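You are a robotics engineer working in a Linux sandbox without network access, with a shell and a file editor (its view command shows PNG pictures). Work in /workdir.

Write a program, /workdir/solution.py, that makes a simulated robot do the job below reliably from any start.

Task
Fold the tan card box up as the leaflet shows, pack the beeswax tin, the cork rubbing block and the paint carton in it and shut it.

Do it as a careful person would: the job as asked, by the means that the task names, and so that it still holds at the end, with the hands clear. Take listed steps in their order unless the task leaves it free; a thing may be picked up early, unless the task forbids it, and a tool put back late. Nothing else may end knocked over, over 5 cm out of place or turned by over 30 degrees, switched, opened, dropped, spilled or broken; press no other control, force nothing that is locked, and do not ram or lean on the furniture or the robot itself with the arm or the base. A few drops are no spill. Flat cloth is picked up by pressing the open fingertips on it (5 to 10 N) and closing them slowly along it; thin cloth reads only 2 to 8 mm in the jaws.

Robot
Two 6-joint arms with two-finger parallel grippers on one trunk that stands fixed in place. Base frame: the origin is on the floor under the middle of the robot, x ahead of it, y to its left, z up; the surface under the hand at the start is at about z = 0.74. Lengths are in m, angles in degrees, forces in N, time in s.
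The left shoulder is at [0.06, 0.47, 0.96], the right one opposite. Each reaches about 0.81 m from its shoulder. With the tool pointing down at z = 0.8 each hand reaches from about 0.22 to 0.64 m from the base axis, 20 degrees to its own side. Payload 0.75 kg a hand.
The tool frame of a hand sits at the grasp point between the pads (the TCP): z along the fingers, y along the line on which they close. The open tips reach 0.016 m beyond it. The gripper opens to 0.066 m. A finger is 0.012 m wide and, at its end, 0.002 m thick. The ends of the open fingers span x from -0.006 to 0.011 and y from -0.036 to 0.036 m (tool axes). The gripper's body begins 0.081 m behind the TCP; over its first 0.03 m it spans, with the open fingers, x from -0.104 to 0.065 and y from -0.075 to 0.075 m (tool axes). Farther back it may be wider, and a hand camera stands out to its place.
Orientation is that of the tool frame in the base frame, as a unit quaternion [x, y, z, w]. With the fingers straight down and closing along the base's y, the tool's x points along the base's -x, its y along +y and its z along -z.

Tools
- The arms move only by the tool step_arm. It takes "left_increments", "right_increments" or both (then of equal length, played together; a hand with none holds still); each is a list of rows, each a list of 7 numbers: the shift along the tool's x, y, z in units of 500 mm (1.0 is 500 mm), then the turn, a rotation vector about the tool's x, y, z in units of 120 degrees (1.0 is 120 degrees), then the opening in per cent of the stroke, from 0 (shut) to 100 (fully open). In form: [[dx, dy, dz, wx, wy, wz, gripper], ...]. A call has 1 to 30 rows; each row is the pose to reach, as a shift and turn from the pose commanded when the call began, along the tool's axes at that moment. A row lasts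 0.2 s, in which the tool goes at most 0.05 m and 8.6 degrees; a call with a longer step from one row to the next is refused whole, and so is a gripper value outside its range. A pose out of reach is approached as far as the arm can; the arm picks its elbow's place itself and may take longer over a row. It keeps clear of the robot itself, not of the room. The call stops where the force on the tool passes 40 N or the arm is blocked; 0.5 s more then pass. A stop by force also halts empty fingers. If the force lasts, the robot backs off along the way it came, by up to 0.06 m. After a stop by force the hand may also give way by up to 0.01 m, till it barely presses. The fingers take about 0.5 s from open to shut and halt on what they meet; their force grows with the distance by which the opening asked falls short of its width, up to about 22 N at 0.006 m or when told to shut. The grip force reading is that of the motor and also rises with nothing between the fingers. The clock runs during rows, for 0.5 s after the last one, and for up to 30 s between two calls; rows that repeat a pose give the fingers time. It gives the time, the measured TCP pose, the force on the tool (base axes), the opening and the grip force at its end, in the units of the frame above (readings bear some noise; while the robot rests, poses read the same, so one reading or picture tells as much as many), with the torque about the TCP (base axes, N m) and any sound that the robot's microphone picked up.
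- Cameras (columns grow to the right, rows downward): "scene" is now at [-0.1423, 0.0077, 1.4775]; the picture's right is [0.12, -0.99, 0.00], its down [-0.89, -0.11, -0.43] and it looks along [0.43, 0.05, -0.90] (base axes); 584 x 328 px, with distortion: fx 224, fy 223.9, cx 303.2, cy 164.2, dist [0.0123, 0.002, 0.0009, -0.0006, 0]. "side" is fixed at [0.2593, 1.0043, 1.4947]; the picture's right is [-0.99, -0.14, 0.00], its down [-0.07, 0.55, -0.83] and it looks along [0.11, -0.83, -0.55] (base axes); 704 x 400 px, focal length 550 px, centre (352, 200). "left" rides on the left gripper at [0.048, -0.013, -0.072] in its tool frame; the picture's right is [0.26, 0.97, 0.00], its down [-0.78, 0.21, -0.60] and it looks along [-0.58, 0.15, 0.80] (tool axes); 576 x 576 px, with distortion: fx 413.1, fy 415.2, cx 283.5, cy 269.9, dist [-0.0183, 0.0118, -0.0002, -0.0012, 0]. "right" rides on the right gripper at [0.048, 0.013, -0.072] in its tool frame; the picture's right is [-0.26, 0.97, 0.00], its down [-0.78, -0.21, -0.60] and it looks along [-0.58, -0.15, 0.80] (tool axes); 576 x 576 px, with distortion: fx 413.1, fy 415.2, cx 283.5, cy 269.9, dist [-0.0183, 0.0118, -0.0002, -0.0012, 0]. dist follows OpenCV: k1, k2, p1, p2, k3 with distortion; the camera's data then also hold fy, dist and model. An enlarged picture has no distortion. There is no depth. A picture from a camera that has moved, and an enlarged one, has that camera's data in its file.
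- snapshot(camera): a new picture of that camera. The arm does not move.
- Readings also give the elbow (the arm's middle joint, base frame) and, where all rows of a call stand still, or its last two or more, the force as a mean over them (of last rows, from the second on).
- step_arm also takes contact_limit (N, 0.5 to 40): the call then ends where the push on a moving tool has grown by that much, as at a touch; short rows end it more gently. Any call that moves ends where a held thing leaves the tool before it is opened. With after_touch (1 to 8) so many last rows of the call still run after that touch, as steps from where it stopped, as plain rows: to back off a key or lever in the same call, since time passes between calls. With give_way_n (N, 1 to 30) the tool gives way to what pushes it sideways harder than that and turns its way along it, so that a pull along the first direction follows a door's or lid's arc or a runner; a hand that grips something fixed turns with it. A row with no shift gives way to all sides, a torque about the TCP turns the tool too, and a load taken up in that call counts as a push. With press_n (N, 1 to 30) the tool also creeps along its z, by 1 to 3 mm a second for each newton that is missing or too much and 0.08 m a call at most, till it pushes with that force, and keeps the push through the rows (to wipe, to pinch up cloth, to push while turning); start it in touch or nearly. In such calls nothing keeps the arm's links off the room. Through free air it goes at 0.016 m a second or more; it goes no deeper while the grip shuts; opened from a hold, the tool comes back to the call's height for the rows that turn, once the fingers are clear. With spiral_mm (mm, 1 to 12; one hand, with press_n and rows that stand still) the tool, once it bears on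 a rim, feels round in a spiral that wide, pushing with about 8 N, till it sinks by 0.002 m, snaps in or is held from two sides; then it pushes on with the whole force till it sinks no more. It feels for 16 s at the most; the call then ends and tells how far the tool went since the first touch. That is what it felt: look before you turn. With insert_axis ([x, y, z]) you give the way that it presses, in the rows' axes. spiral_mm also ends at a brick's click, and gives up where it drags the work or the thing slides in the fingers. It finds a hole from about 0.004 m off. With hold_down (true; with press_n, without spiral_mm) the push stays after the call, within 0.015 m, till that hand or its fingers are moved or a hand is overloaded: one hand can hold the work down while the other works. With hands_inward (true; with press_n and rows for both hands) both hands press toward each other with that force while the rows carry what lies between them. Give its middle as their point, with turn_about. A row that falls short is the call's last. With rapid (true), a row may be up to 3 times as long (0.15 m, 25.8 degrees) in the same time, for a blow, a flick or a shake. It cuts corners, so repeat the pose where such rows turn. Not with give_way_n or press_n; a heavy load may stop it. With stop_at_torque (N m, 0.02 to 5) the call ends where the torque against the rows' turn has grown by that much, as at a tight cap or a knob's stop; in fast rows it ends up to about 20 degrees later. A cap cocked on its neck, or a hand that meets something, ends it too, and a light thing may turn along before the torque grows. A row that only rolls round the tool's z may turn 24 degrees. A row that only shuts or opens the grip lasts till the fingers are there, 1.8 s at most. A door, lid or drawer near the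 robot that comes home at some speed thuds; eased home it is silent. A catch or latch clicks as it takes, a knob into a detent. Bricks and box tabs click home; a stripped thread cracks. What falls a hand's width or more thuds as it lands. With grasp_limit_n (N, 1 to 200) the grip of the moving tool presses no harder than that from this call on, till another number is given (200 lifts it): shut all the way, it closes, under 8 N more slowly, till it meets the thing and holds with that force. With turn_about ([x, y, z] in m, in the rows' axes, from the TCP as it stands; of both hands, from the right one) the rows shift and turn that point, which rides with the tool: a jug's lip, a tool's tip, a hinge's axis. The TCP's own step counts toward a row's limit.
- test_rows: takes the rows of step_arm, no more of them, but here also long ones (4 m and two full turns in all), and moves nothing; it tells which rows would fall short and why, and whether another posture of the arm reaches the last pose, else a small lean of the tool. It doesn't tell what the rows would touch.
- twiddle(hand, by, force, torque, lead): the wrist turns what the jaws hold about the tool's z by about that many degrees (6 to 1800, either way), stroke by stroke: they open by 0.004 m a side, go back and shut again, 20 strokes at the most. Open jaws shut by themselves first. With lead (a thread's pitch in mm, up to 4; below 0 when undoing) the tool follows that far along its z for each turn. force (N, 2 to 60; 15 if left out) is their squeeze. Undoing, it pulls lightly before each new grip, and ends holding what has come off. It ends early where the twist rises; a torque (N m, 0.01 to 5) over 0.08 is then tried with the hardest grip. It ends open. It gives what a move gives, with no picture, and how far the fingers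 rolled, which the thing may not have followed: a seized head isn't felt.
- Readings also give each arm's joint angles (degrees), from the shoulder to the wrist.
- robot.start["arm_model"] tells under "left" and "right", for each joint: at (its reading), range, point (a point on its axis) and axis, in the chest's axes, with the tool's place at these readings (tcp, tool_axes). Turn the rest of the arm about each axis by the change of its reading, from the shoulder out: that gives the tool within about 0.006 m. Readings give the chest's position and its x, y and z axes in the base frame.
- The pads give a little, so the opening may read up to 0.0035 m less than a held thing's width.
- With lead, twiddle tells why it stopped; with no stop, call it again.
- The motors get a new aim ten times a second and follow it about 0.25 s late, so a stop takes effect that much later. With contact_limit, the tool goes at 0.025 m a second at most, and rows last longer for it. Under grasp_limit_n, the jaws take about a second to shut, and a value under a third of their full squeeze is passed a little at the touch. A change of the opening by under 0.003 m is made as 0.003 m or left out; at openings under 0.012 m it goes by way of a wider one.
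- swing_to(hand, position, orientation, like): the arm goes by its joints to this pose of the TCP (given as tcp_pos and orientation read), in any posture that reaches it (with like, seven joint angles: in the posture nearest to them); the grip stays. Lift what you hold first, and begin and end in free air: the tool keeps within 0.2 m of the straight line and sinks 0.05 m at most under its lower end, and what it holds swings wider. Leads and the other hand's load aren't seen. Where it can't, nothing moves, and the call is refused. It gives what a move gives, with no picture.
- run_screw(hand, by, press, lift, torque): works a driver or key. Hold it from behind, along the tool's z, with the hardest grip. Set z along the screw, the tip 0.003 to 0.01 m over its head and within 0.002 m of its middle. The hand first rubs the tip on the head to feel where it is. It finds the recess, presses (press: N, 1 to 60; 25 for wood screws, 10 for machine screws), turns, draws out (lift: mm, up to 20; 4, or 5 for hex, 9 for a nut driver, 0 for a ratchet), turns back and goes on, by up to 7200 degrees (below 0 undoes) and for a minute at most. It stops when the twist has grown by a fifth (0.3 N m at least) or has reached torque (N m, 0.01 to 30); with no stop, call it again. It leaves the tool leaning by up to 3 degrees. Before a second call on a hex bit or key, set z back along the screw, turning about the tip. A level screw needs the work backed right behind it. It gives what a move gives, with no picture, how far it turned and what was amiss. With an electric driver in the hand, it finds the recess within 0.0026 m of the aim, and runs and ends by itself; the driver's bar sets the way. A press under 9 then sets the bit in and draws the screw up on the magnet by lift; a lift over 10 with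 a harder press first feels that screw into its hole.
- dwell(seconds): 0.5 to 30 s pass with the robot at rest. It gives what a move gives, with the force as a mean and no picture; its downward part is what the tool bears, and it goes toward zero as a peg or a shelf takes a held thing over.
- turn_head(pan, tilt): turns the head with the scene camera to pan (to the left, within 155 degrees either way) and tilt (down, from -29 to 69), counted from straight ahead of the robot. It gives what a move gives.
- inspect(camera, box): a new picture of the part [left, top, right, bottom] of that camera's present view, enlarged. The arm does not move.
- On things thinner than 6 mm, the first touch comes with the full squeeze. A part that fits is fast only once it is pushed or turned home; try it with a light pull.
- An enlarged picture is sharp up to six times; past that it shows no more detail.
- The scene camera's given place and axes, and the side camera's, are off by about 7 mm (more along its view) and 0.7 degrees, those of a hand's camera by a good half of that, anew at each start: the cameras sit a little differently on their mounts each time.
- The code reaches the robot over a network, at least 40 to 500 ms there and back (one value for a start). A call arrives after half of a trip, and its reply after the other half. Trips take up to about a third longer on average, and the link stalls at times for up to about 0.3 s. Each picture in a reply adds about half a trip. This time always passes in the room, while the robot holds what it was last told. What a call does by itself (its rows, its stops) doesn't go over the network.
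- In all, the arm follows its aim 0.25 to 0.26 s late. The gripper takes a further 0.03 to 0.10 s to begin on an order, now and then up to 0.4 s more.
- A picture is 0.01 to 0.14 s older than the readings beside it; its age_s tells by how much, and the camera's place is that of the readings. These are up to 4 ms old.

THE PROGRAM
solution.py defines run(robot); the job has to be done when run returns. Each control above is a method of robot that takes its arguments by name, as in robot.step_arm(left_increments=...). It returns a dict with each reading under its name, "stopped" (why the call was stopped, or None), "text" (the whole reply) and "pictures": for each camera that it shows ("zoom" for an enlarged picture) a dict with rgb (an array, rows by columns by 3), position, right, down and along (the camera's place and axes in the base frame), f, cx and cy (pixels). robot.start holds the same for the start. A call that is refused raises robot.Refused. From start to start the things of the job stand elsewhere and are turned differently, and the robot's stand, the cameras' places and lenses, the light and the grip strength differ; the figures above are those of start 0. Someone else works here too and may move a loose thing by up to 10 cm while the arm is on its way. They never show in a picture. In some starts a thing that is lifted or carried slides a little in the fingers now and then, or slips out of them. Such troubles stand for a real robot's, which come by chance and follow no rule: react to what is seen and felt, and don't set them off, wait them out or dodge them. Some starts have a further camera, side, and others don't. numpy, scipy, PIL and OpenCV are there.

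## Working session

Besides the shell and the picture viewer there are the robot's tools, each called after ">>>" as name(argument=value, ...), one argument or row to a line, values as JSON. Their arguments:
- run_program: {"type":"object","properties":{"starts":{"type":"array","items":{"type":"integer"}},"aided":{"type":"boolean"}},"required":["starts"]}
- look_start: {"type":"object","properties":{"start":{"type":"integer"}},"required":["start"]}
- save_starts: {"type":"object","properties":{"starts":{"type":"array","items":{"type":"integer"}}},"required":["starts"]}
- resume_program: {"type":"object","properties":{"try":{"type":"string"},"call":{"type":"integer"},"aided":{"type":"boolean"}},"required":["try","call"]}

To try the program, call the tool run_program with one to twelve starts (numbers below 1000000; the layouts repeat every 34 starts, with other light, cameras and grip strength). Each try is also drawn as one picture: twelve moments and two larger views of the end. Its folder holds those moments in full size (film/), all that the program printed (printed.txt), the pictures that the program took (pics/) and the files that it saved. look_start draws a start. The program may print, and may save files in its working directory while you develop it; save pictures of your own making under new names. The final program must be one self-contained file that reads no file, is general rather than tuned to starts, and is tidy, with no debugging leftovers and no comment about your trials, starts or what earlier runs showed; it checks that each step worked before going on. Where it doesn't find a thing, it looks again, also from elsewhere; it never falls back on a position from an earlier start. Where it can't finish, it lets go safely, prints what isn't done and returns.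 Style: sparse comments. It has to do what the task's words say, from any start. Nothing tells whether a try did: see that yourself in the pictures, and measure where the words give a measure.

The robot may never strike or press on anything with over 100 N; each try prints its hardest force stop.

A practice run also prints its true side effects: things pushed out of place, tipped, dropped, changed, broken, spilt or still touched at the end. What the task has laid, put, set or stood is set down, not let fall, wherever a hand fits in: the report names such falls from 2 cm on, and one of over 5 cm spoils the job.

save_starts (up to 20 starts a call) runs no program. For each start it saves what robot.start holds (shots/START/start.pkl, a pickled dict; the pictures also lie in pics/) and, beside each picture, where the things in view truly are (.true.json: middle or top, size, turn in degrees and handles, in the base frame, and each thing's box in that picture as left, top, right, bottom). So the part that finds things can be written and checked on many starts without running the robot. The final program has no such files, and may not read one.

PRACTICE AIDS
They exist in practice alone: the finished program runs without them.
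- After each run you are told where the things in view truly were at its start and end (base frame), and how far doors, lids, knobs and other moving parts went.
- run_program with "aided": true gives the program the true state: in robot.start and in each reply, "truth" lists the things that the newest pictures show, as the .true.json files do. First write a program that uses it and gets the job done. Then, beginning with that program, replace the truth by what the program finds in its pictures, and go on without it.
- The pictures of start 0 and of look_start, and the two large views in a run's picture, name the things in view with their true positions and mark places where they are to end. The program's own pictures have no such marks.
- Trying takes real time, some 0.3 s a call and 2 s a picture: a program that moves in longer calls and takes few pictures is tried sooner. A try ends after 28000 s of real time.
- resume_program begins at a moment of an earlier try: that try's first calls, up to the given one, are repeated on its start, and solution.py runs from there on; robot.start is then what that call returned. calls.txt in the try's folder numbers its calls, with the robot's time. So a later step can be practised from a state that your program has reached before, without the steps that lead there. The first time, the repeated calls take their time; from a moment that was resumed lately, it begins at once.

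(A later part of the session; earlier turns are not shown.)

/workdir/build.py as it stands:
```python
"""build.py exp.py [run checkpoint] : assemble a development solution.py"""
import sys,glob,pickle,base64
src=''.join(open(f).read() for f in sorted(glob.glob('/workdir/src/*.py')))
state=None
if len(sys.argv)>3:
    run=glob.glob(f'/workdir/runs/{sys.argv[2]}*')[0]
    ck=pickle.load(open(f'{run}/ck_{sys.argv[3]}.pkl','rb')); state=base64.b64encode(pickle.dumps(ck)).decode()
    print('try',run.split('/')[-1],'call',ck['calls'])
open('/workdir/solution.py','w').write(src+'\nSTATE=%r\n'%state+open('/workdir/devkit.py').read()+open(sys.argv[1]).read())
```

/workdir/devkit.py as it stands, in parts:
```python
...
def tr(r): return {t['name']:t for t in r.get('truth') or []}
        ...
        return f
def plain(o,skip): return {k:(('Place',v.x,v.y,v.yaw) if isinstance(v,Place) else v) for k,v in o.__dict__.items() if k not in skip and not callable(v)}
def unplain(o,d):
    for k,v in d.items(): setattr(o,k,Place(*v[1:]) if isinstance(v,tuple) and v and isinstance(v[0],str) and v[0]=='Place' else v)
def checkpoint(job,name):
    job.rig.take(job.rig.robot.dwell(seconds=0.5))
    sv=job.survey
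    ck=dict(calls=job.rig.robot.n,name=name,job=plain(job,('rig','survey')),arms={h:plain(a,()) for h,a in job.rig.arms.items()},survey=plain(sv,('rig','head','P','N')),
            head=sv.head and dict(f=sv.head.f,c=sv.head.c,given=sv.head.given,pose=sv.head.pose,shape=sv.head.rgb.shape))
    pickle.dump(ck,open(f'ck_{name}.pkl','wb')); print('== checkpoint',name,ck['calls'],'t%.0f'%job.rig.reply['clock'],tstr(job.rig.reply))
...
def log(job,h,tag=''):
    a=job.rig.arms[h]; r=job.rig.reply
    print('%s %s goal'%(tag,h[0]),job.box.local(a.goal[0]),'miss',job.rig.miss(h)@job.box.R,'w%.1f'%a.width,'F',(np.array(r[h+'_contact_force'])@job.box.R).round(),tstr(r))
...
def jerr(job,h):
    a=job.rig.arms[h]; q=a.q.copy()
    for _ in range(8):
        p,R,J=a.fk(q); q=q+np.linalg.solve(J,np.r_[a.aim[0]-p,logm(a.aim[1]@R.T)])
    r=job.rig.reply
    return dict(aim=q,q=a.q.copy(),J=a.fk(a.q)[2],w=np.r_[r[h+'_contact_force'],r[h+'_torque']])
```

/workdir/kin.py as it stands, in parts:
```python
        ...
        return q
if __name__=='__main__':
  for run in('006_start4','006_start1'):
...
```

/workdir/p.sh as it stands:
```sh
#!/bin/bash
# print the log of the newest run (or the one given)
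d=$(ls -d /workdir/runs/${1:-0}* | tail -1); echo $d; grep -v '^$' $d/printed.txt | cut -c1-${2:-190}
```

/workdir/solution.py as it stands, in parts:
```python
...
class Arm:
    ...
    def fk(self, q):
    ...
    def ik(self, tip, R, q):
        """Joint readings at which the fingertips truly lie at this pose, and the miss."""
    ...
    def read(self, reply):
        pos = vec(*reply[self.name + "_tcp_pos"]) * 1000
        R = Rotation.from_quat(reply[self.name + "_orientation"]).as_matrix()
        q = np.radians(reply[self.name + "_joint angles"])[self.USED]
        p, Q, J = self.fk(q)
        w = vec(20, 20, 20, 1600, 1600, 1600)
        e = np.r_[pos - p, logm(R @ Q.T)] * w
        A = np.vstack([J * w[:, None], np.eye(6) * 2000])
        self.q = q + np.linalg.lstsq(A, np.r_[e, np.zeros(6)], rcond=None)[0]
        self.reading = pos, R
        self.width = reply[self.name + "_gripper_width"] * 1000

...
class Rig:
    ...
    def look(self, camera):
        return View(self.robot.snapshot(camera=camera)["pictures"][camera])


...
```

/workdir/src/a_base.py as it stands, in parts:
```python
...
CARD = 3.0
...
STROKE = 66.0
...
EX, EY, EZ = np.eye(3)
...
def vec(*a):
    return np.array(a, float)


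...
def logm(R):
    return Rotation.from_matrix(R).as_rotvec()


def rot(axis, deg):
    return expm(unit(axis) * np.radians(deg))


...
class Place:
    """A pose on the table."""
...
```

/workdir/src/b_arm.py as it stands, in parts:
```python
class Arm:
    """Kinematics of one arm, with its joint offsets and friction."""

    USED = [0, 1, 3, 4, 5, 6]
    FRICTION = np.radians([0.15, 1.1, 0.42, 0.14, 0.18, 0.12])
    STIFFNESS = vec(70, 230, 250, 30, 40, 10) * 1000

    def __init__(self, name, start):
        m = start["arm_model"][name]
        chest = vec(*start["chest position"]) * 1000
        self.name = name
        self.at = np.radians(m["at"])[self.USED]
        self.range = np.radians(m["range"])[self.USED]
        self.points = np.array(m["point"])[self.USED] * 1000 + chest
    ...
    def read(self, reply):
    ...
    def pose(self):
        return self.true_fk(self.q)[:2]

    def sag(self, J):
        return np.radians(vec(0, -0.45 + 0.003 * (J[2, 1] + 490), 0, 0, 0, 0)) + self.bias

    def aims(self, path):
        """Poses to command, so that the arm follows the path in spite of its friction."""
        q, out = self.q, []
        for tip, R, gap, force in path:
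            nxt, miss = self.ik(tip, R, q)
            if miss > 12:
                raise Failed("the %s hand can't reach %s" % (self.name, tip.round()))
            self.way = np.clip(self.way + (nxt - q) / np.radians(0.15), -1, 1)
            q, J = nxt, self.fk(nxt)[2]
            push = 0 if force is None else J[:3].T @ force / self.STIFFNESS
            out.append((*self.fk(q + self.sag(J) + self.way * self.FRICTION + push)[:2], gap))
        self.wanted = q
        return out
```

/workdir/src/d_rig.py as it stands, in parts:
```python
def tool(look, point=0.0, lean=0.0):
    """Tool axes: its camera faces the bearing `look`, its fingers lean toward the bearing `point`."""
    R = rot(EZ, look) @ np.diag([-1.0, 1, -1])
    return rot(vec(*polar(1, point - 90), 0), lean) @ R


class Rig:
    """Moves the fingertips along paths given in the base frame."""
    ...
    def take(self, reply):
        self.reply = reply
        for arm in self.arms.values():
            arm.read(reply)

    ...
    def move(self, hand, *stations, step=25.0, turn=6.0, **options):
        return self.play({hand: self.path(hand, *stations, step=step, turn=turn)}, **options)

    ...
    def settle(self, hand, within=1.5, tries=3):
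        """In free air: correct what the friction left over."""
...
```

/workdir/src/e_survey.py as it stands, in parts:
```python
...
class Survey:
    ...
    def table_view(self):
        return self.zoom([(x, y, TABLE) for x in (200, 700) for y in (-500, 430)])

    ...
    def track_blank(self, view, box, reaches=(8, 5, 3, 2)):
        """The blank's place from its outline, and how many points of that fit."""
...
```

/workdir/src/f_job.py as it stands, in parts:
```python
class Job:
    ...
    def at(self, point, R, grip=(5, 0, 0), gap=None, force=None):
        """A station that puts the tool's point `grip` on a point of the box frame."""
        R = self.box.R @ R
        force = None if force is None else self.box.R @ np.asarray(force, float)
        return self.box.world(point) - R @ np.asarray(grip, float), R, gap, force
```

```bash
cd /workdir && ./p.sh; python3 - <<'EOF'
import pickle,numpy as np,glob
np.set_printoptions(precision=2,suppress=True,linewidth=220,sign=' ',floatmode='fixed')
for r in pickle.load(open(sorted(glob.glob('runs/*/rec.pkl'))[-1],'rb')):
    J=r['J'].copy(); J[:3]/=1000
    print(np.degrees(r['aim']-r['q']),J[:3].T@r['w'][:3],r['w'][3:])
EOF
```

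```text
/workdir/runs/015_start4
 l goal [113.7  50.   14.9] miss [-0.7 -0.8  0.6] w66.0 F [ 1. -2.  4.] box 327,29,741,5 
 l goal [112.7  50.    6.9] miss [ 0.2 -0.5  0.8] w66.0 F [ 3. -3.  3.] box 327,29,741,5 
 l goal [105.7  50.    6.9] miss [3.5 1.1 0. ] w66.0 F [ 16. -16.  -5.] box 327,29,741,5 
 l goal [107.7  50.    6.9] miss [-0.2  2.7  2.6] w66.1 F [ 6. 18.  1.] box 326,30,741,5 LS=2
8 l goal [107.5  50.   13.7] miss [-1.5  4.1 -3.3] w66.1 F [17.  6. -6.] box 324,30,741,6 LS=3
16 l goal [106.1  50.   20.3] miss [-0.8  4.2 -4.9] w66.1 F [27. -6. -6.] box 324,31,741,6 LS=9
25 l goal [103.4  50.   27.5] miss [-0.6  5.4 -5.8] w66.1 F [ 30. -10.  -5.] box 323,31,741,6 LS=16
35 l goal [99.2 50.  34.9] miss [ 1.8  5.4 -7.5] w66.0 F [ 25. -10.  -4.] box 323,31,741,6 LS=24
45 l goal [93.7 50.  41.4] miss [-12.6  -6.7  -6.2] w66.0 F [  9. -14.  -5.] box 323,31,741,6 LS=9
60 l goal [83.6 50.  49.1] miss [-3.7 -0.4 -5.8] w66.0 F [ 12. -15.  -3.] box 323,31,741,6 LS=9
 l goal [97.7 50.  76.9] miss [-1.2  1.1 -5.8] w66.0 F [-5.  5. -3.] box 323,31,741,6 LS=9
 r goal [  0. -10.   4.] miss [-2.9  2.5  1.3] w65.9 F [-7. -8. 26.] box 323,31,741,6 LS=9
(0, 0, 0) l goal [ 65. 230.   0.] miss [-0.8  0.9 -0.4] w0.0 F [ 2. -2.  6.] box 323,31,741,6 LS=9
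(0, 0, -8) l goal [ 65. 230.   0.] miss [-0.7  0.8 -0.4] w0.0 F [ 4. -3.  8.] box 323,31,741,6 LS=9
(0, 0, -16) l goal [ 65. 230.   0.] miss [-0.8  0.8 -0.4] w0.0 F [ 7. -5. 12.] box 323,31,741,6 LS=9
(5, 0, -16) l goal [ 65. 230.   0.] miss [-0.6  0.7 -0.5] w0.0 F [-8. -1. 14.] box 323,31,741,6 LS=9
(-5, 0, -16) l goal [ 65. 230.   0.] miss [-1.7  0.9 -0.5] w0.0 F [7. 5. 8.] box 323,32,741,6 LS=9
(0, 5, -16) l goal [ 65. 230.   0.] miss [-1.8  1.3 -0.6] w0.0 F [-6. -2.  3.] box 323,32,741,6 LS=9
(0, -5, -16) l goal [ 65. 230.   0.] miss [-2.  -0.7 -0.5] w0.0 F [-4. 17. 12.] box 323,32,741,6 LS=9
(0, 0, -16) l goal [ 65. 230.   0.] miss [-2.3 -3.1 -0.6] w0.0 F [-3. -1.  4.] box 323,32,741,6 LS=9
(0, 0, -8) l goal [ 65. 230.   0.] miss [-0.4 -0.4 -0.6] w0.0 F [-1.  0. -4.] box 323,32,741,6 LS=9
(0, 0, 0) l goal [ 65. 230.   0.] miss [ 1.2 -0.7  1.2] w0.0 F [ 1. -1. -6.] box 323,32,741,6 LS=9
(0, 0, 0) l goal [120.  185.2   1.3] miss [-1.6  0.8  0.4] w0.0 F [-14.  10.  10.] box 323,32,741,6 LS=9
(0, 0, -8) l goal [120.  185.2   1.3] miss [-1.2  0.4  0.5] w0.0 F [-5.  3. 18.] box 323,32,741,6 LS=9
(0, 0, -16) l goal [120.  185.2   1.3] miss [-1.3  0.4  0.6] w0.0 F [-2.  3. 25.] box 323,32,741,6 LS=9
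(5, 0, -16) l goal [120.  185.2   1.3] miss [-1.2  0.4  0.4] w0.0 F [-14.   1.  26.] box 323,32,741,6 LS=9
(-5, 0, -16) l goal [120.  185.2   1.3] miss [-1.3  0.6  0.7] w0.0 F [12.  1. 24.] box 323,32,741,6 LS=9
(0, 5, -16) l goal [120.  185.2   1.3] miss [-1.5  0.5  0.6] w0.0 F [  3. -12.  22.] box 323,32,741,6 LS=9
(0, -5, -16) l goal [120.  185.2   1.3] miss [-1.1  0.5  0.6] w0.0 F [ 5.  9. 29.] box 323,32,741,6 LS=9
(0, 0, -16) l goal [120.  185.2   1.3] miss [-1.3  0.5  0.6] w0.0 F [-1.  2. 24.] box 323,32,741,6 LS=9
(0, 0, -8) l goal [120.  185.2   1.3] miss [-1.2  0.4  0.4] w0.0 F [-4.  5. 18.] box 323,32,741,6 LS=9
(0, 0, 0) l goal [120.  185.2   1.3] miss [-1.2  0.5  0.3] w0.0 F [-8.  8. 11.] box 324,32,741,6 LS=9
[-0.15  0.43  0.44  0.09 -0.45 -0.28] [ 0.14 -2.85 -2.33 -0.02 -0.54 -0.00] [ 0.18  0.20  0.01]
[ 0.00  0.63  0.74 -0.17 -0.43  0.19] [-0.04 -4.12 -3.55 -0.10 -0.89 -0.00] [ 0.19  0.18  0.01]
[ 0.16  1.03  0.89 -0.33 -0.28  0.43] [ 0.09 -6.14 -5.82 -0.11 -1.64 -0.00] [ 0.07  0.36  0.02]
[-0.66  0.96  0.05 -1.10 -1.22  0.46] [ 2.10 -3.98  0.08  0.69  1.17 -0.00] [ 0.13  0.55  0.10]
[ 1.20  1.42  0.50  0.42  0.69  0.43] [-3.17 -3.35 -2.15 -1.12 -0.20  0.00] [-0.26 -0.42  0.07]
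[-1.01  1.25  0.48 -1.04  0.30  0.27] [ 1.93 -0.49  1.02  0.67  0.70 -0.00] [ 0.03 -0.28  0.04]
[ 1.24  0.48 -0.14  0.51 -1.38 -0.06] [-4.28 -1.84  3.84 -1.37  2.94  0.00] [ 0.47  0.18  0.02]
[-0.39  0.31  0.17 -0.46 -0.05  0.23] [ 1.10 -1.07 -0.09  0.36  0.23 -0.00] [ 0.00  0.12 -0.02]
[-0.09 -0.54 -0.12 -0.48  0.18  0.36] [ 0.03  1.72  1.04  0.04  0.11 -0.00] [-0.17 -0.14  0.05]
[-0.02 -1.16 -0.15 -0.28 -0.07  0.22] [ 0.14  1.90  0.54  0.07 -0.25 -0.00] [ 0.13  0.21  0.07]
[-0.07  0.85 -0.23  0.08 -0.83 -0.23] [ 0.34 -0.88  4.90 -0.31  3.16 -0.00] [ 0.15 -0.04  0.03]
[ 0.06  1.69  0.31 -0.59 -0.67  0.25] [ 0.43 -6.58 -1.58  0.35  0.92 -0.00] [ 0.18  0.04  0.03]
[ 0.14  2.60  0.94 -1.00 -0.56  0.25] [ -0.42 -10.18  -4.05   0.39   0.35  -0.00] [ 0.07  0.17  0.04]
[-0.96  2.37  0.78 -1.21 -1.82  0.06] [ 3.28 -8.90 -0.68  1.07  2.38 -0.00] [ 0.11  0.35  0.01]
[ 1.29  2.85  1.71 -0.26  0.80 -0.06] [ -3.80 -12.65  -9.29  -0.04  -2.43   0.00] [ 0.12 -0.06  0.14]
[-1.27  2.80  1.50 -1.62  0.01  0.15] [  3.25 -11.33  -8.51   1.75  -1.55   0.00] [ 0.03  0.05 -0.06]
[ 1.62  2.53  0.89  0.35 -0.73  0.28] [ -4.50 -12.58  -6.17  -0.47  -0.71   0.00] [ 0.41  0.25 -0.07]
[ 0.16  2.73  0.81 -0.81 -0.08  0.28] [ -0.71 -10.15  -4.53   0.35   0.01  -0.00] [-0.02 -0.28  0.13]
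[ 0.13  1.69  0.19 -0.13 -0.69 -0.02] [-0.81 -6.94 -1.62  0.03  0.85 -0.00] [ 0.35  0.32 -0.09]
[ 0.15  0.79  0.21  0.33 -0.84 -0.02] [-0.80 -2.47  2.20 -0.36  1.88 -0.00] [ 0.08 -0.25  0.07]
```

```bash
cd /workdir && cat > sysid4.py <<'EOF'
import pickle,numpy as np
np.set_printoptions(precision=3,suppress=True,linewidth=220)
rows=[]
for run in('013_start4','013_start1'):
  rec=pickle.load(open(f'runs/{run}/rec.pkl','rb'))
  for h in('left','right'):
    for k in range(1,len(rec)):
        r=rec[k][h]; rows.append((np.degrees(r['q']-rec[k-1][h]['q']),np.degrees(r['aim']-r['q']),r['J'][2],k%11,run,h))
for j in (0,1,2,3,4,5):
  for s in(1,-1):
    m=[r for r in rows if s*r[0][j]>0.3 and r[3]]
    e=np.array([r[1][j] for r in m]); L=np.array([r[2] for r in m])
    A=np.c_[np.ones(len(e)),(L[:,1]-L[:,4]+480)/100,(L[:,2]-L[:,4]+290)/100,L[:,4]/100] if j in(1,2) else np.ones((len(e),1))
    x=np.linalg.lstsq(A,e,rcond=None)[0]
    print(j,s,len(e),x,np.std(e).round(2),np.std(A@x-e).round(2),[np.mean([v for v,r in zip(e-A@x,m) if r[4:]==(a,b)]).round(2) for a in('013_start4','013_start1') for b in('left','right')])
print(np.array([r[2] for r in rows[::11][:6]]))
EOF
python3 sysid4.py
```

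```text
0 1 101 [0.181] 0.14 0.14 [np.float64(-0.01), np.float64(0.04), np.float64(-0.11), np.float64(0.06)]
0 -1 95 [-0.142] 0.14 0.14 [np.float64(0.01), np.float64(-0.06), np.float64(-0.02), np.float64(0.06)]
1 1 43 [0.573 0.014 0.542 0.199] 0.17 0.15 [np.float64(0.05), np.float64(0.05), np.float64(-0.11), np.float64(0.04)]
1 -1 42 [-1.729  0.559  0.354  0.48 ] 0.35 0.15 [np.float64(-0.01), np.float64(0.06), np.float64(-0.01), np.float64(-0.02)]
2 1 71 [ 0.531 -0.005 -0.541 -0.166] 0.22 0.21 [np.float64(0.02), np.float64(0.04), np.float64(-0.07), np.float64(0.02)]
2 -1 85 [-0.318 -0.025 -0.565 -0.093] 0.23 0.22 [np.float64(0.02), np.float64(-0.07), np.float64(0.07), np.float64(-0.02)]
3 1 93 [-0.128] 0.43 0.43 [np.float64(0.24), np.float64(0.12), np.float64(0.12), np.float64(-0.45)]
3 -1 96 [-0.35] 0.42 0.42 [np.float64(0.24), np.float64(-0.0), np.float64(0.19), np.float64(-0.45)]
4 1 95 [0.1] 0.25 0.25 [np.float64(0.09), np.float64(-0.04), np.float64(-0.07), np.float64(0.02)]
4 -1 102 [-0.312] 0.27 0.27 [np.float64(0.03), np.float64(0.07), np.float64(-0.08), np.float64(-0.03)]
5 1 104 [0.289] 0.35 0.35 [np.float64(-0.06), np.float64(-0.09), np.float64(-0.18), np.float64(0.28)]
5 -1 101 [0.074] 0.33 0.33 [np.float64(-0.1), np.float64(-0.09), np.float64(-0.05), np.float64(0.27)]
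[[  -0.    -398.491 -246.282   -0.168    5.951    0.002]
 [  -0.    -493.908 -300.133   50.456  -23.391   -0.011]
 [  -0.    -360.074 -276.264   44.634  -15.99     0.011]
 [  -0.    -383.149 -236.992   94.496   76.142   -0.072]
 [  -0.    -543.156 -337.517  -41.924  -58.955    0.008]
 [  -0.    -435.869 -241.442   48.629   53.586   -0.029]]
```

```bash
cd /workdir && python3 - <<'EOF'
s=open('src/b_arm.py').read()
s=s.replace("STIFFNESS = vec(70, 230, 250, 30, 40, 10)","STIFFNESS = vec(150, 240, 300, 60, 80, 10)")
s=s.replace("""    def sag(self, J):
        return np.radians(vec(0, -0.45 + 0.003 * (J[2, 1] + 490), 0, 0, 0, 0)) + self.bias
""","""    def lag(self, J):
        \"\"\"By how much the joints stay behind their aims; the shoulder's friction grows with its load.\"\"\"
        load = -0.0027 * (J[2, 1] + 480)
        return np.radians(self.way * self.FRICTION + self.SAG + np.eye(6)[1] * load * (self.way[1] - 1)) + self.bias
""")
s=s.replace("FRICTION = np.radians([0.15, 1.1, 0.42, 0.14, 0.18, 0.12])","FRICTION = vec(0.16, 1.13, 0.42, 0.12, 0.2, 0.11)\n    SAG = vec(0, -0.5, 0.04, 0, -0.1, 0)")
s=s.replace("q + self.sag(J) + self.way * self.FRICTION + push","q + self.lag(J) + push")
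open('src/b_arm.py','w').write(s)
EOF
cat > src/c_box.py <<'EOF'


# Each panel's parent, the way it points on the flat blank, and how far out its crease lies.
CREASES = {
    "front": (None, EY, 86.6), "top": ("front", EY, 135.5), "inner": ("top", EY, 142.4),
    "back": (None, -EY, 86.6), "lid": ("back", -EY, 135.5), "flap": ("lid", -EY, 298.5)}
for _name, _out in (("far", EX), ("near", -EX)):
    CREASES[_name + " side"] = None, _out, 91.5
    CREASES[_name + " front ear"] = _name + " side", EY, 83.3
    CREASES[_name + " back ear"] = _name + " side", -EY, 83.2
    CREASES[_name + " wing"] = "lid", _out, 87.0


def folded(panel, points, angles):
    """Where points of the flat blank lie once the creases have these angles."""
    p = np.asarray(points, float)
    while panel:
        parent, out, distance = CREASES[panel]
        crease = out * distance + EZ * CARD / 2
        p = (p - crease) @ rot(np.cross(out, EZ), angles.get(panel, 0)).T + crease
        panel = parent
    return p
EOF
cat >> devkit.py <<'EOF'
REC=[]
_send=Rig.send
def send(self,aims,**o):
    q0={h:self.arms[h].q.copy() for h in aims}; ok=_send(self,aims,**o)
    class J: rig=self
    if ok:
        for h in aims: REC.append(dict(jerr(J,h),h=h,q0=q0[h],way=self.arms[h].way.copy(),want=self.arms[h].wanted if hasattr(self.arms[h],'wanted') else None,bias=self.arms[h].bias.copy(),tip=self.arms[h].pose()[0]))
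    return ok
Rig.send=send
EOF
sed -i "s/    print('\\\\n'\*1500)/    pickle.dump(REC,open('rec.pkl','wb')); print('\\\\n'*1500)/" devkit.py; grep -n 1500 devkit.py
cat >> src/f_job.py <<'EOF'
    def hold(self, hand, point, R, force=16):
        """Press the box's floor on the table with the open fingertips."""
        rig, point = self.rig, vec(*point, CARD)
        rig.move(hand, self.at(point + 80 * EZ, R, (0, 0, 0), STROKE), step=40, turn=8)
        rig.move(hand, self.at(point + 6 * EZ, R, (0, 0, 0)), step=15)
        rig.settle(hand)
        rig.move(hand, self.at(point + 1.5 * EZ, R, (0, 0, 0), force=-force * EZ), step=3)
        self.held = hand, self.box, rig.arms[hand].pose()

    def follow(self):
        """The box goes with the fingertips that hold it."""
        hand, box, (p0, R0) = self.held
        p, R = self.rig.arms[hand].pose()
        turn = np.degrees(logm(R @ R0.T)[2])
        self.box = Place(*(p + rot(EZ, turn) @ (box.o - p0))[:2], box.yaw + turn)

    def pry(self, hand, panel, edge, R, grip, lift, angle, squeeze=14):
        """Press a fingertip against the edge of a flat panel and drag it up till its crease gives."""
        rig, out = self.rig, CREASES[panel][1]
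        edge = vec(*edge, 0)
        rig.move(hand, self.at(edge + 7 * out + 60 * EZ, R, grip, STROKE), step=40, turn=8)
        rig.move(hand, self.at(edge + 7 * out + 7 * EZ, R, grip), step=15)
        rig.settle(hand)
        rig.move(hand, self.at(edge + 5 * out, R, grip), self.at(edge - out, R, grip), step=3)
        log(self, hand, 'touch')
        path = []
        for a in np.r_[0, 0, np.linspace(0, angle, 9)]:
            Q = rot(np.cross(out, EZ), a)
            force = Q @ (lift * min(a / 15, 1) * EZ - squeeze * out)
            path.append(self.at(folded(panel, edge, {panel: a}), R, grip, force=force))
        rig.move(hand, *path)
        log(self, hand, 'pried')
        rig.move(hand, self.at(folded(panel, edge, {panel: angle}) + 12 * out, R, grip))
        self.follow()
        log(self, hand, 'off %s' % self.box)
EOF
cat > exp.py <<'EOF'
def experiment(job,at):
    rig=job.rig; at=job.at
    job.hold('right',(0,-15),tool(-90,90,30)); log(job,'right')
    job.box=job.survey.track_blank(job.survey.table_view(),job.box,(3,2))[0]; print(job.box)
    job.held='right',job.box,rig.arms['right'].pose()
    checkpoint(job,'held')
    G=(5,33,0); RL=rot(EY,12)@tool(-90)
    job.pry('left','far side',(140.3,55),RL,G,5,32)
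    RL=rot(EY,16)@tool(-90); up=rot(EY,22)@EZ
    def st(a,f=0,back=0):
        Q=rot(-EY,a); c=np.interp(a,(12,30,60),(9,12,12))
        p=folded('far side',(140.3,55,0),{'far side':a})-c*up if a<68 else folded('far side',(128.3,55,0),{'far side':a})
        return at(p+back*EX,RL,G,force=Q@(f*EZ))
    rig.move('left',at((150,55,3),RL,G),st(14),step=5); log(job,'left','under')
    for a0,a1 in((14,60),(45,90),(75,102)):
        rig.move('left',*[st(a,5) for a in np.linspace(a0,a1,10)]); log(job,'left',a1)
        rig.move('left',st(a1-20,0,3),step=8); log(job,'left','back')
    rig.take(rig.robot.dwell(seconds=10)); log(job,'left','dwelt')
    rig.move('left',*[st(a,5) for a in np.linspace(85,102,5)]); log(job,'left',a1)
    rig.take(rig.robot.dwell(seconds=10)); log(job,'left','dwelt')
    rig.move('left',st(a1-20,0,3),step=8); log(job,'left','back')
    job.follow(); print(job.box)
EOF
python3 build.py exp.py 008 cal
```

```text
48:    pickle.dump(REC,open('rec.pkl','wb')); print('\n'*1500)
try 008_start4 call 32
```

>>> resume_program(
  try="008_start4",
  call=32,
  aided=true,
)

```text
start 4: the program ran to its end; ended at 78 s after 8 calls; force stops 0; side effects: kit is still touched; picture: runs/016_start4/film.png
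truly, at the start (base frame, m): tan card box middle [0.326, 0.027, 0.741], turned -175.0 degrees; beeswax tin middle [0.567, -0.113, 0.75], turned -142.0 degrees; tan card box inside top [0.326, 0.026, 0.743], turned -175.0 degrees; cork rubbing block middle [0.519, 0.007, 0.75], turned 99.0 degrees; paint carton middle [0.542, 0.131, 0.75], turned 9.0 degrees; tan card box left front ear middle [0.432, 0.149, 0.741], turned to -0.0 degrees (shut 90.0, open 0.0); tan card box wall top middle [0.314, 0.166, 0.741], turned to -0.0 degrees (shut 90.0, open 0.0); tan card box inner wall middle [0.312, 0.193, 0.741], turned to -0.0 degrees (shut 90.0, open 0.0); tan card box front wall middle [0.317, 0.138, 0.741], turned to -0.0 degrees (shut 90.0, open 0.0); tan card box left side middle [0.442, 0.037, 0.741], turned to 0.0 degrees (shut 90.0, open 0.0); tan card box lid middle [0.344, -0.189, 0.741], turned to 0.0 degrees (shut 90.0, open 0.0); tan card box right front ear middle [0.201, 0.13, 0.741], turned to -0.0 degrees (shut 90.0, open 0.0); tan card box back wall middle [0.335, -0.084, 0.741], turned to -0.0 degrees (shut 90.0, open 0.0); tan card box right lid wing middle [0.238, -0.201, 0.741], turned to 0.0 degrees (shut 90.0, open 0.0); tan card box right back ear middle [0.219, -0.093, 0.741], turned to 0.0 degrees (shut 90.0, open 0.0); tan card box left lid wing middle [0.45, -0.184, 0.741], turned to 0.0 degrees (shut 90.0, open 0.0)
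truly, at the end (base frame, m): tan card box middle [0.326, 0.028, 0.741], turned -175.0 degrees; beeswax tin middle [0.567, -0.113, 0.75], turned -142.0 degrees; tan card box inside top [0.326, 0.026, 0.743], turned -175.0 degrees; cork rubbing block middle [0.519, 0.007, 0.75], turned 99.0 degrees; paint carton middle [0.542, 0.131, 0.75], turned 9.0 degrees; tan card box back wall middle [0.335, -0.083, 0.741], turned to 0.1 degrees (shut 90.0, open 0.0); tan card box right side middle [0.21, 0.018, 0.741], turned to 0.0 degrees (shut 90.0, open 0.0); tan card box left side middle [0.442, 0.038, 0.741], turned to 0.0 degrees (shut 90.0, open 0.0); tan card box front wall middle [0.317, 0.139, 0.741], turned to -0.0 degrees (shut 90.0, open 0.0); tan card box right back ear middle [0.22, -0.092, 0.741], turned to 0.1 degrees (shut 90.0, open 0.0); tan card box left back ear middle [0.451, -0.073, 0.741], turned to 0.1 degrees (shut 90.0, open 0.0); tan card box wall top middle [0.314, 0.167, 0.742], turned to -0.0 degrees (shut 90.0, open 0.0); tan card box right front ear middle [0.201, 0.13, 0.742], turned to -0.0 degrees (shut 90.0, open 0.0); tan card box left front ear middle [0.432, 0.15, 0.742], turned to -0.0 degrees (shut 90.0, open 0.0); tan card box inner wall middle [0.312, 0.194, 0.742], turned to -0.0 degrees (shut 90.0, open 0.0); tan card box lid middle [0.344, -0.189, 0.742], turned to -0.1 degrees (shut 90.0, open 0.0)
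truly, parts that move: tan card box left front ear turns from 90 (shut) to 0 (open) degrees: -0 at the start, -0 to -0 on the way, -0 at the end; tan card box wall top turns from 90 (shut) to 0 (open) degrees: -0 at the start, -0 to -0 on the way, -0 at the end; tan card box inner wall turns from 90 (shut) to 0 (open) degrees: -0 at the start, -0 to -0 on the way, -0 at the end; tan card box front wall turns from 90 (shut) to 0 (open) degrees: -0 at the start, -0 to -0 on the way, -0 at the end; tan card box left side turns from 90 (shut) to 0 (open) degrees: 0 at the start, 0 to 0 on the way, 0 at the end; tan card box lid turns from 90 (shut) to 0 (open) degrees: 0 at the start, -0.1 to 0 on the way, -0.1 at the end; tan card box right front ear turns from 90 (shut) to 0 (open) degrees: -0 at the start, -0 to -0 on the way, -0 at the end; tan card box back wall turns from 90 (shut) to 0 (open) degrees: -0 at the start, -0 to 0.1 on the way, 0.1 at the end
 r goal [ -0.  -15.    4.5] miss [-1.  -0.5  0.9] w65.7 F [-6. -7. 28.] box 326,28,741,5 
(330.1, 27.4, 4.5 deg)
Traceback (most recent call last):
  File "solution.py", line 630, in run
    try: experiment(job,at)
         ~~~~~~~~~~^^^^^^^^
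  File "solution.py", line 653, in experiment
    checkpoint(job,'held')
    ~~~~~~~~~~^^^^^^^^^^^^
  File "solution.py", line 610, in checkpoint
    pickle.dump(ck,open(f'ck_{name}.pkl','wb')); print('== checkpoint',name,ck['calls'],'t%.0f'%job.rig.reply['clock'],tstr(job.rig.reply))
    ~~~~~~~~~~~^^^^^^^^^^^^^^^^^^^^^^^^^^^^^^^^
_pickle.PicklingError: Can't pickle <class '<run_path>.Place'>: import of module '<run_path>' failed
```

```bash
cd /workdir && ./p.sh
```

```text
/workdir/runs/016_start4
 r goal [ -0.  -15.    4.5] miss [-1.  -0.5  0.9] w65.7 F [-6. -7. 28.] box 326,28,741,5 
(330.1, 27.4, 4.5 deg)
Traceback (most recent call last):
  File "solution.py", line 630, in run
    try: experiment(job,at)
         ~~~~~~~~~~^^^^^^^^
  File "solution.py", line 653, in experiment
    checkpoint(job,'held')
    ~~~~~~~~~~^^^^^^^^^^^^
  File "solution.py", line 610, in checkpoint
    pickle.dump(ck,open(f'ck_{name}.pkl','wb')); print('== checkpoint',name,ck['calls'],'t%.0f'%job.rig.reply['clock'],tstr(job.rig.reply))
    ~~~~~~~~~~~^^^^^^^^^^^^^^^^^^^^^^^^^^^^^^^^
_pickle.PicklingError: Can't pickle <class '<run_path>.Place'>: import of module '<run_path>' failed
```

```bash
cd /workdir && python3 - <<'EOF'
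s=open('devkit.py').read()
a=s.index("def plain(o,skip)"); b=s.index("def checkpoint")
s=s[:a]+'''def pl(v): return ('Place',v.x,v.y,v.yaw) if isinstance(v,Place) else type(v)(pl(x) for x in v) if type(v) in(tuple,list) else {k:pl(x) for k,x in v.items()} if type(v) is dict else v
def unpl(v): return Place(*v[1:]) if type(v) is tuple and v and isinstance(v[0],str) and v[0]=='Place' else type(v)(unpl(x) for x in v) if type(v) in(tuple,list) else {k:unpl(x) for k,x in v.items()} if type(v) is dict else v
def plain(o,skip): return {k:pl(v) for k,v in o.__dict__.items() if k not in skip and not callable(v)}
def unplain(o,d):
    for k,v in d.items(): setattr(o,k,unpl(v))
'''+s[b:]
open('devkit.py','w').write(s)
EOF
cat > dry.py <<'EOF'
"""Dry run of solution.py on an ideal robot: catches errors, prints clearances."""
import runpy,pickle,sys,os,io,contextlib,numpy as np,itertools
from scipy.spatial import cKDTree
from scipy.spatial.transform import Rotation
os.makedirs('/tmp/dry',exist_ok=True); os.chdir('/tmp/dry')
src=open('/workdir/solution.py').read(); S={'__name__':'sol'}; exec(compile(src,'solution.py','exec'),S)
start=pickle.load(open(f'/workdir/shots/{sys.argv[1] if len(sys.argv)>1 else 4}/start.pkl','rb'))
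def block(x,y,h,d=7):
    g=[np.linspace(a,b,max(2,int((b-a)/d)+1)) for a,b in(x,y,h)]
    P=np.array(list(itertools.product(*g))); m=np.zeros(len(P),bool)
    for k in range(3): m|=(P[:,k]==g[k][0])|(P[:,k]==g[k][-1])
    return P[m]*(1,1,-1)
def cloud(hand,gap):
    s=-1 if hand=='left' else 1
    B=[block((-25,25),(-77,77),(90,115)),block((-37,30),(-40,40),(90,115)),block((30,65),(s*13-22,s*13+22),(85,107)),block((-117,-65),(-25,25),(108,153)),block((-65,-30),(-20,20),(115,135)),block((-30,30),(-35,35),(115,225))]
    F=[(x,sg*(gap/2+y),-h) for sg in(1,-1) for h in np.arange(0,90,4) for x in np.linspace(np.interp(h,(0,50,70,90),(0,-20,-27,-27)),np.interp(h,(0,50,70,90),(10,21,31,31)),5) for y in(min(h*.105,8),min(1.5+h*.47,36))]
    return np.vstack(B),np.array(F)
class Refused(Exception): pass
class Fake:
    Refused=Refused
    def __init__(s): s.start=dict(start); s.job=None; s.n=0
    def reply(s):
        r=dict(start); r['stopped']=None; r['truth']=[]; r['text']=''
        for h,a in s.job.rig.arms.items():
            q=getattr(a,'wanted',a.q); p,R,_=a.fk(q)
            r[h+'_tcp_pos']=p/1000; r[h+'_orientation']=Rotation.from_matrix(R).as_quat(); r[h+'_joint angles']=np.insert(np.degrees(q),2,0); r[h+'_gripper_width']=a.gap/1000
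        return r
    def __getattr__(s,k):
        def f(**kw):
            r=s.reply(); r['pictures']={**start['pictures'],'zoom':start['pictures']['scene']}; return r
        return f
fake=Fake(); _make=S['make']
def make(r):
    job,at=_make(r); fake.job=job; return job,at
S['make']=make
def arm_pts(a,q):
    R,t,pts=np.eye(3),np.zeros(3),[]
    for ax,c,d in zip(a.axes,a.points,q-a.at):
        pts.append(R@c+t); Q=S['expm'](ax*d); t,R=t+R@(c-Q@c),R@Q
    return np.vstack([np.linspace(pts[2],pts[4],20)])
_play=S['Rig'].play
def play(self,paths,**o):
    n=max(map(len,paths.values())); worst={}; qs={h:a.q for h,a in self.arms.items()}
    for k in range(n):
        C={}
        for h,a in self.arms.items():
            tip,R,gap=paths[h][min(k,len(paths[h])-1)][:3] if h in paths else (*a.goal,a.gap)
            qs[h],miss=a.ik(tip,R,qs[h]); B,F=cloud(h,gap); C[h]=(B@R.T+tip,F@R.T+tip,arm_pts(a,qs[h]))
            if h in paths:
                A=np.vstack(C[h][:2])
                for key,v in(('deck',np.maximum(A[:,0]-177,A[:,2]-830).min()),('table',C[h][0][:,2].min()-740),('reach',25-miss*20),('elbow',np.degrees(np.abs(np.c_[qs[h],qs[h]]-a.range).min())+10)): worst[h[0]+key]=min(worst.get(h[0]+key,999),v)
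        L,Rr=np.vstack(C['left'][:2]),np.vstack(C['right'][:2])
        d=min(cKDTree(L).query(Rr)[0].min(),cKDTree(L).query(C['right'][2])[0].min()-32,cKDTree(Rr).query(C['left'][2])[0].min()-32)
        worst['hands']=min(worst.get('hands',999),d)
    bad={k:round(float(v)) for k,v in worst.items() if v<20}
    if bad:
        import traceback
        print('  !',bad,[f'{f.name}:{f.lineno}' for f in traceback.extract_stack() if f.filename=='solution.py' and f.name not in('run','move')][-3:],file=sys.stderr)
    return _play(self,paths,**o)
S['Rig'].play=play
S['Survey'].track_blank=lambda self,view,box,*a:(box,300)
exec(open('/workdir/drystubs.py').read(),S) if os.path.exists('/workdir/drystubs.py') else 0
out=io.StringIO()
with contextlib.redirect_stdout(out): S['run'](fake)
t=out.getvalue().strip()
print(t[t.index('Traceback'):][-900:] if 'Traceback' in t else 'dry ok, %d lines'%len(t.splitlines()))
EOF
sed -i "s/    pickle.dump(REC,open('rec.pkl','wb')); print/    robot.turn_head(pan=150,tilt=-25); pickle.dump(REC,open('rec.pkl','wb')); print/" devkit.py
python3 build.py exp.py 008 cal && python3 dry.py
```

```text
try 008_start4 call 32
dry ok, 18 lines  ! {'lelbow': 16} ['experiment:663']
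  ! {'lelbow': 20} ['experiment:665']
```

>>> resume_program(
  try="008_start4",
  call=32,
  aided=true,
)

```text
start 4: the program ran to its end; ended at 135 s after 27 calls; force stops 0; side effects: kit is still touched; kit left side is still touched; picture: runs/017_start4/film.png
truly, at the start (base frame, m): tan card box middle [0.326, 0.027, 0.741], turned -175.0 degrees; beeswax tin middle [0.567, -0.113, 0.75], turned -142.0 degrees; tan card box inside top [0.326, 0.026, 0.743], turned -175.0 degrees; cork rubbing block middle [0.519, 0.007, 0.75], turned 99.0 degrees; paint carton middle [0.542, 0.131, 0.75], turned 9.0 degrees; tan card box left front ear middle [0.432, 0.149, 0.741], turned to -0.0 degrees (shut 90.0, open 0.0); tan card box wall top middle [0.314, 0.166, 0.741], turned to -0.0 degrees (shut 90.0, open 0.0); tan card box inner wall middle [0.312, 0.193, 0.741], turned to -0.0 degrees (shut 90.0, open 0.0); tan card box front wall middle [0.317, 0.138, 0.741], turned to -0.0 degrees (shut 90.0, open 0.0); tan card box left side middle [0.442, 0.037, 0.741], turned to 0.0 degrees (shut 90.0, open 0.0); tan card box lid middle [0.344, -0.189, 0.741], turned to 0.0 degrees (shut 90.0, open 0.0); tan card box right front ear middle [0.201, 0.13, 0.741], turned to -0.0 degrees (shut 90.0, open 0.0); tan card box back wall middle [0.335, -0.084, 0.741], turned to -0.0 degrees (shut 90.0, open 0.0); tan card box right lid wing middle [0.238, -0.201, 0.741], turned to 0.0 degrees (shut 90.0, open 0.0); tan card box right back ear middle [0.219, -0.093, 0.741], turned to 0.0 degrees (shut 90.0, open 0.0); tan card box left lid wing middle [0.45, -0.184, 0.741], turned to 0.0 degrees (shut 90.0, open 0.0)
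truly, at the end (base frame, m): tan card box middle [0.325, 0.029, 0.741], turned -175.0 degrees; beeswax tin middle [0.567, -0.113, 0.75], turned -142.0 degrees; tan card box inside top [0.325, 0.028, 0.743], turned -175.0 degrees; cork rubbing block middle [0.519, 0.007, 0.75], turned 99.0 degrees; paint carton middle [0.542, 0.131, 0.75], turned 9.0 degrees; tan card box left side middle [0.424, 0.039, 0.765], turned to 71.8 degrees (shut 90.0, open 0.0); tan card box left front ear middle [0.413, 0.15, 0.765], turned to -0.0 degrees (shut 90.0, open 0.0); tan card box back wall middle [0.335, -0.082, 0.742], turned to 0.2 degrees (shut 90.0, open 0.0); tan card box front wall middle [0.314, 0.14, 0.741], turned to -0.0 degrees (shut 90.0, open 0.0); tan card box right side middle [0.209, 0.018, 0.742], turned to 0.1 degrees (shut 90.0, open 0.0); tan card box wall top middle [0.312, 0.168, 0.742], turned to -0.0 degrees (shut 90.0, open 0.0); tan card box left back ear middle [0.434, -0.072, 0.765], turned to 0.1 degrees (shut 90.0, open 0.0); tan card box right back ear middle [0.22, -0.092, 0.742], turned to 0.1 degrees (shut 90.0, open 0.0); tan card box inner wall middle [0.309, 0.195, 0.742], turned to -0.0 degrees (shut 90.0, open 0.0); tan card box right front ear middle [0.199, 0.13, 0.742], turned to -0.0 degrees (shut 90.0, open 0.0); tan card box lid middle [0.345, -0.187, 0.742], turned to -0.2 degrees (shut 90.0, open 0.0)
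truly, parts that move: tan card box left front ear turns from 90 (shut) to 0 (open) degrees: -0 at the start, -0 to -0 on the way, -0 at the end; tan card box wall top turns from 90 (shut) to 0 (open) degrees: -0 at the start, -0 to -0 on the way, -0 at the end; tan card box inner wall turns from 90 (shut) to 0 (open) degrees: -0 at the start, -0 to -0 on the way, -0 at the end; tan card box front wall turns from 90 (shut) to 0 (open) degrees: -0 at the start, -0 to -0 on the way, -0 at the end; tan card box left side turns from 90 (shut) to 0 (open) degrees: 0 at the start, 0 to 103.9 on the way, 71.8 at the end; tan card box lid turns from 90 (shut) to 0 (open) degrees: 0 at the start, -0.2 to 0 on the way, -0.2 at the end; tan card box right front ear turns from 90 (shut) to 0 (open) degrees: -0 at the start, -0 to -0 on the way, -0 at the end; tan card box back wall turns from 90 (shut) to 0 (open) degrees: -0 at the start, -0 to 0.2 on the way, 0.2 at the end
 goal [81. 50. 41.] miss [ 4.  -0.4  5.2] w66.0 F [ 16. -11.  -4.] box 325,29,741,5 LS=58
back l goal [96.6 50.  29.7] miss [ 3.3 -0.8  1.2] w66.0 F [-12.  13.   1.] box 325,29,741,5 LS=33
90 l goal [61.3 50.  47.4] miss [ 3.1 -0.6  4. ] w66.0 F [ 15. -11.  -0.] box 325,29,741,5 LS=84
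back l goal [76.8 50.  44.7] miss [ 3.  -0.9  1.4] w66.0 F [-10.  12.   2.] box 325,29,741,5 LS=64
102 l goal [53.6 50.  46.9] miss [-0.3 -0.8  0.5] w66.0 F [ 14. -13.  -3.] box 325,29,741,5 LS=101
back l goal [69.4 50.  46.8] miss [ 2.5 -0.3  0.7] w66.0 F [-10.  11.   1.] box 325,29,741,5 LS=74
dwelt l goal [69.4 50.  46.8] miss [ 4.4 -0.3 -0. ] w66.0 F [-4.  5.  2.] box 325,29,741,5 LS=71
102 l goal [53.6 50.  46.9] miss [-0.3  0.8 -1.6] w66.0 F [ 14. -13.  -4.] box 325,29,741,5 LS=102
dwelt l goal [53.6 50.  46.9] miss [-1.8  1.  -0.8] w66.0 F [ 9. -6. -4.] box 325,29,741,5 LS=104
back l goal [69.4 50.  46.8] miss [ 2.9 -0.6  0.1] w66.0 F [-10.  12.   2.] box 325,29,741,5 LS=73
(329.4, 28.7, 4.8 deg)
```

```bash
cd /workdir && ./p.sh; python3 -c "
import pickle; s=pickle.load(open('shots/4/start.pkl','rb')); print(s['arm_model']['left']['range'],s['arm_model']['right']['range'])"
```

```text
/workdir/runs/017_start4
 r goal [ -0.  -15.    4.5] miss [-1.6 -0.4  1. ] w65.6 F [-6. -8. 26.] box 326,27,741,5 
(330.1, 27.0, 4.5 deg)
== checkpoint held 40 t78 box 326,28,741,5 
touch l goal [107.   50.    6.9] miss [2.5 0.5 0.3] w66.0 F [ 15. -16.  -4.] box 326,28,741,5 
pried l goal [101.4  50.   32.9] miss [-1.5  2.2 -1. ] w66.0 F [ 25. -11.  -2.] box 325,29,741,5 LS=30
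off (329.3, 28.2, 5.1 deg) l goal [114.6  47.6  32.9] miss [ 0.7 -0.8  1.9] w66.0 F [-13.  14.   1.] box 325,29,741,5 LS=9
under l goal [104.   50.   12.3] miss [ 2.2 -0.9  0.6] w66.0 F [ 16. -16.  -5.] box 325,29,741,5 LS=10
60 l goal [81. 50. 41.] miss [ 4.  -0.4  5.2] w66.0 F [ 16. -11.  -4.] box 325,29,741,5 LS=58
back l goal [96.6 50.  29.7] miss [ 3.3 -0.8  1.2] w66.0 F [-12.  13.   1.] box 325,29,741,5 LS=33
90 l goal [61.3 50.  47.4] miss [ 3.1 -0.6  4. ] w66.0 F [ 15. -11.  -0.] box 325,29,741,5 LS=84
back l goal [76.8 50.  44.7] miss [ 3.  -0.9  1.4] w66.0 F [-10.  12.   2.] box 325,29,741,5 LS=64
102 l goal [53.6 50.  46.9] miss [-0.3 -0.8  0.5] w66.0 F [ 14. -13.  -3.] box 325,29,741,5 LS=101
back l goal [69.4 50.  46.8] miss [ 2.5 -0.3  0.7] w66.0 F [-10.  11.   1.] box 325,29,741,5 LS=74
dwelt l goal [69.4 50.  46.8] miss [ 4.4 -0.3 -0. ] w66.0 F [-4.  5.  2.] box 325,29,741,5 LS=71
102 l goal [53.6 50.  46.9] miss [-0.3  0.8 -1.6] w66.0 F [ 14. -13.  -4.] box 325,29,741,5 LS=102
dwelt l goal [53.6 50.  46.9] miss [-1.8  1.  -0.8] w66.0 F [ 9. -6. -4.] box 325,29,741,5 LS=104
back l goal [69.4 50.  46.8] miss [ 2.9 -0.6  0.1] w66.0 F [-10.  12.   2.] box 325,29,741,5 LS=73
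(329.4, 28.7, 4.8 deg)
[[-175.0, 175.0], [-104.0, 70.0], [0.0, 0.0], [2.0, 178.0], [-175.0, 175.0], [-105.0, 126.0], [-175.0, 175.0]] [[-175.0, 175.0], [-104.0, 70.0], [0.0, 0.0], [2.0, 178.0], [-175.0, 175.0], [-105.0, 126.0], [-175.0, 175.0]]
```

```bash
cd /workdir && sed -i "s/robot.turn_head(pan=150,tilt=-25); //" devkit.py && cat > exp.py <<'EOF'
def experiment(job,at):
    rig=job.rig; at=job.at
    job.survey.table_view()
    def ls(tag): print(tag,'t%.1f'%rig.reply['clock'],tr(rig.reply)['tan card box left side']['now'])
    G=(5,33,0); RL=rot(EY,12)@tool(-90)
    job.pry('left','far side',(140.3,55),RL,G,5,32)
    rig.take(rig.robot.dwell(seconds=8)); ls('dwelt')
    RL=rot(EY,16)@tool(-90,-90,8); up=rot(EY,22)@EZ
    def st(a,f=0,back=0):
        Q=rot(-EY,a); c=np.interp(a,(12,30,60),(9,12,12))
        p=folded('far side',(140.3,55,0),{'far side':a})-c*up if a<68 else folded('far side',(128.3,55,0),{'far side':a})
        return at(p+back*EX,RL,G,force=Q@(f*EZ))
    rig.move('left',at((150,55,3),RL,G),st(14),step=5)
    a0=14
    for a1,T in((60,0),(60,10),(90,0),(90,0),(90,10),(115,0),(115,10),(135,0),(135,10)):
        rig.move('left',*[st(a,5) for a in np.linspace(a0,a1,10)]); ls('at %d'%a1)
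        if T: rig.take(rig.robot.dwell(seconds=T)); ls('  held')
        a0=max(a1-65,14)
        rig.move('left',*[st(a,0,4) for a in np.linspace(a1-15,a0,4)]); ls('  back')
        rig.take(rig.robot.dwell(seconds=5)); ls('  later')
    rig.take(rig.robot.dwell(seconds=25)); ls('  later')
EOF
python3 build.py exp.py 017 held && python3 dry.py
```

```text
try 017_start4 call 40
Traceback (most recent call last):
  File "solution.py", line 632, in run
    try: experiment(job,at)
         ~~~~~~~~~~^^^^^^^^
  File "solution.py", line 656, in experiment
    rig.take(rig.robot.dwell(seconds=8)); ls('dwelt')
                                          ~~^^^^^^^^^
  File "solution.py", line 653, in ls
    def ls(tag): print(tag,'t%.1f'%rig.reply['clock'],tr(rig.reply)['tan card box left side']['now'])
                                                      ~~~~~~~~~~~~~^^^^^^^^^^^^^^^^^^^^^^^^^^
KeyError: 'tan card box left side'
```

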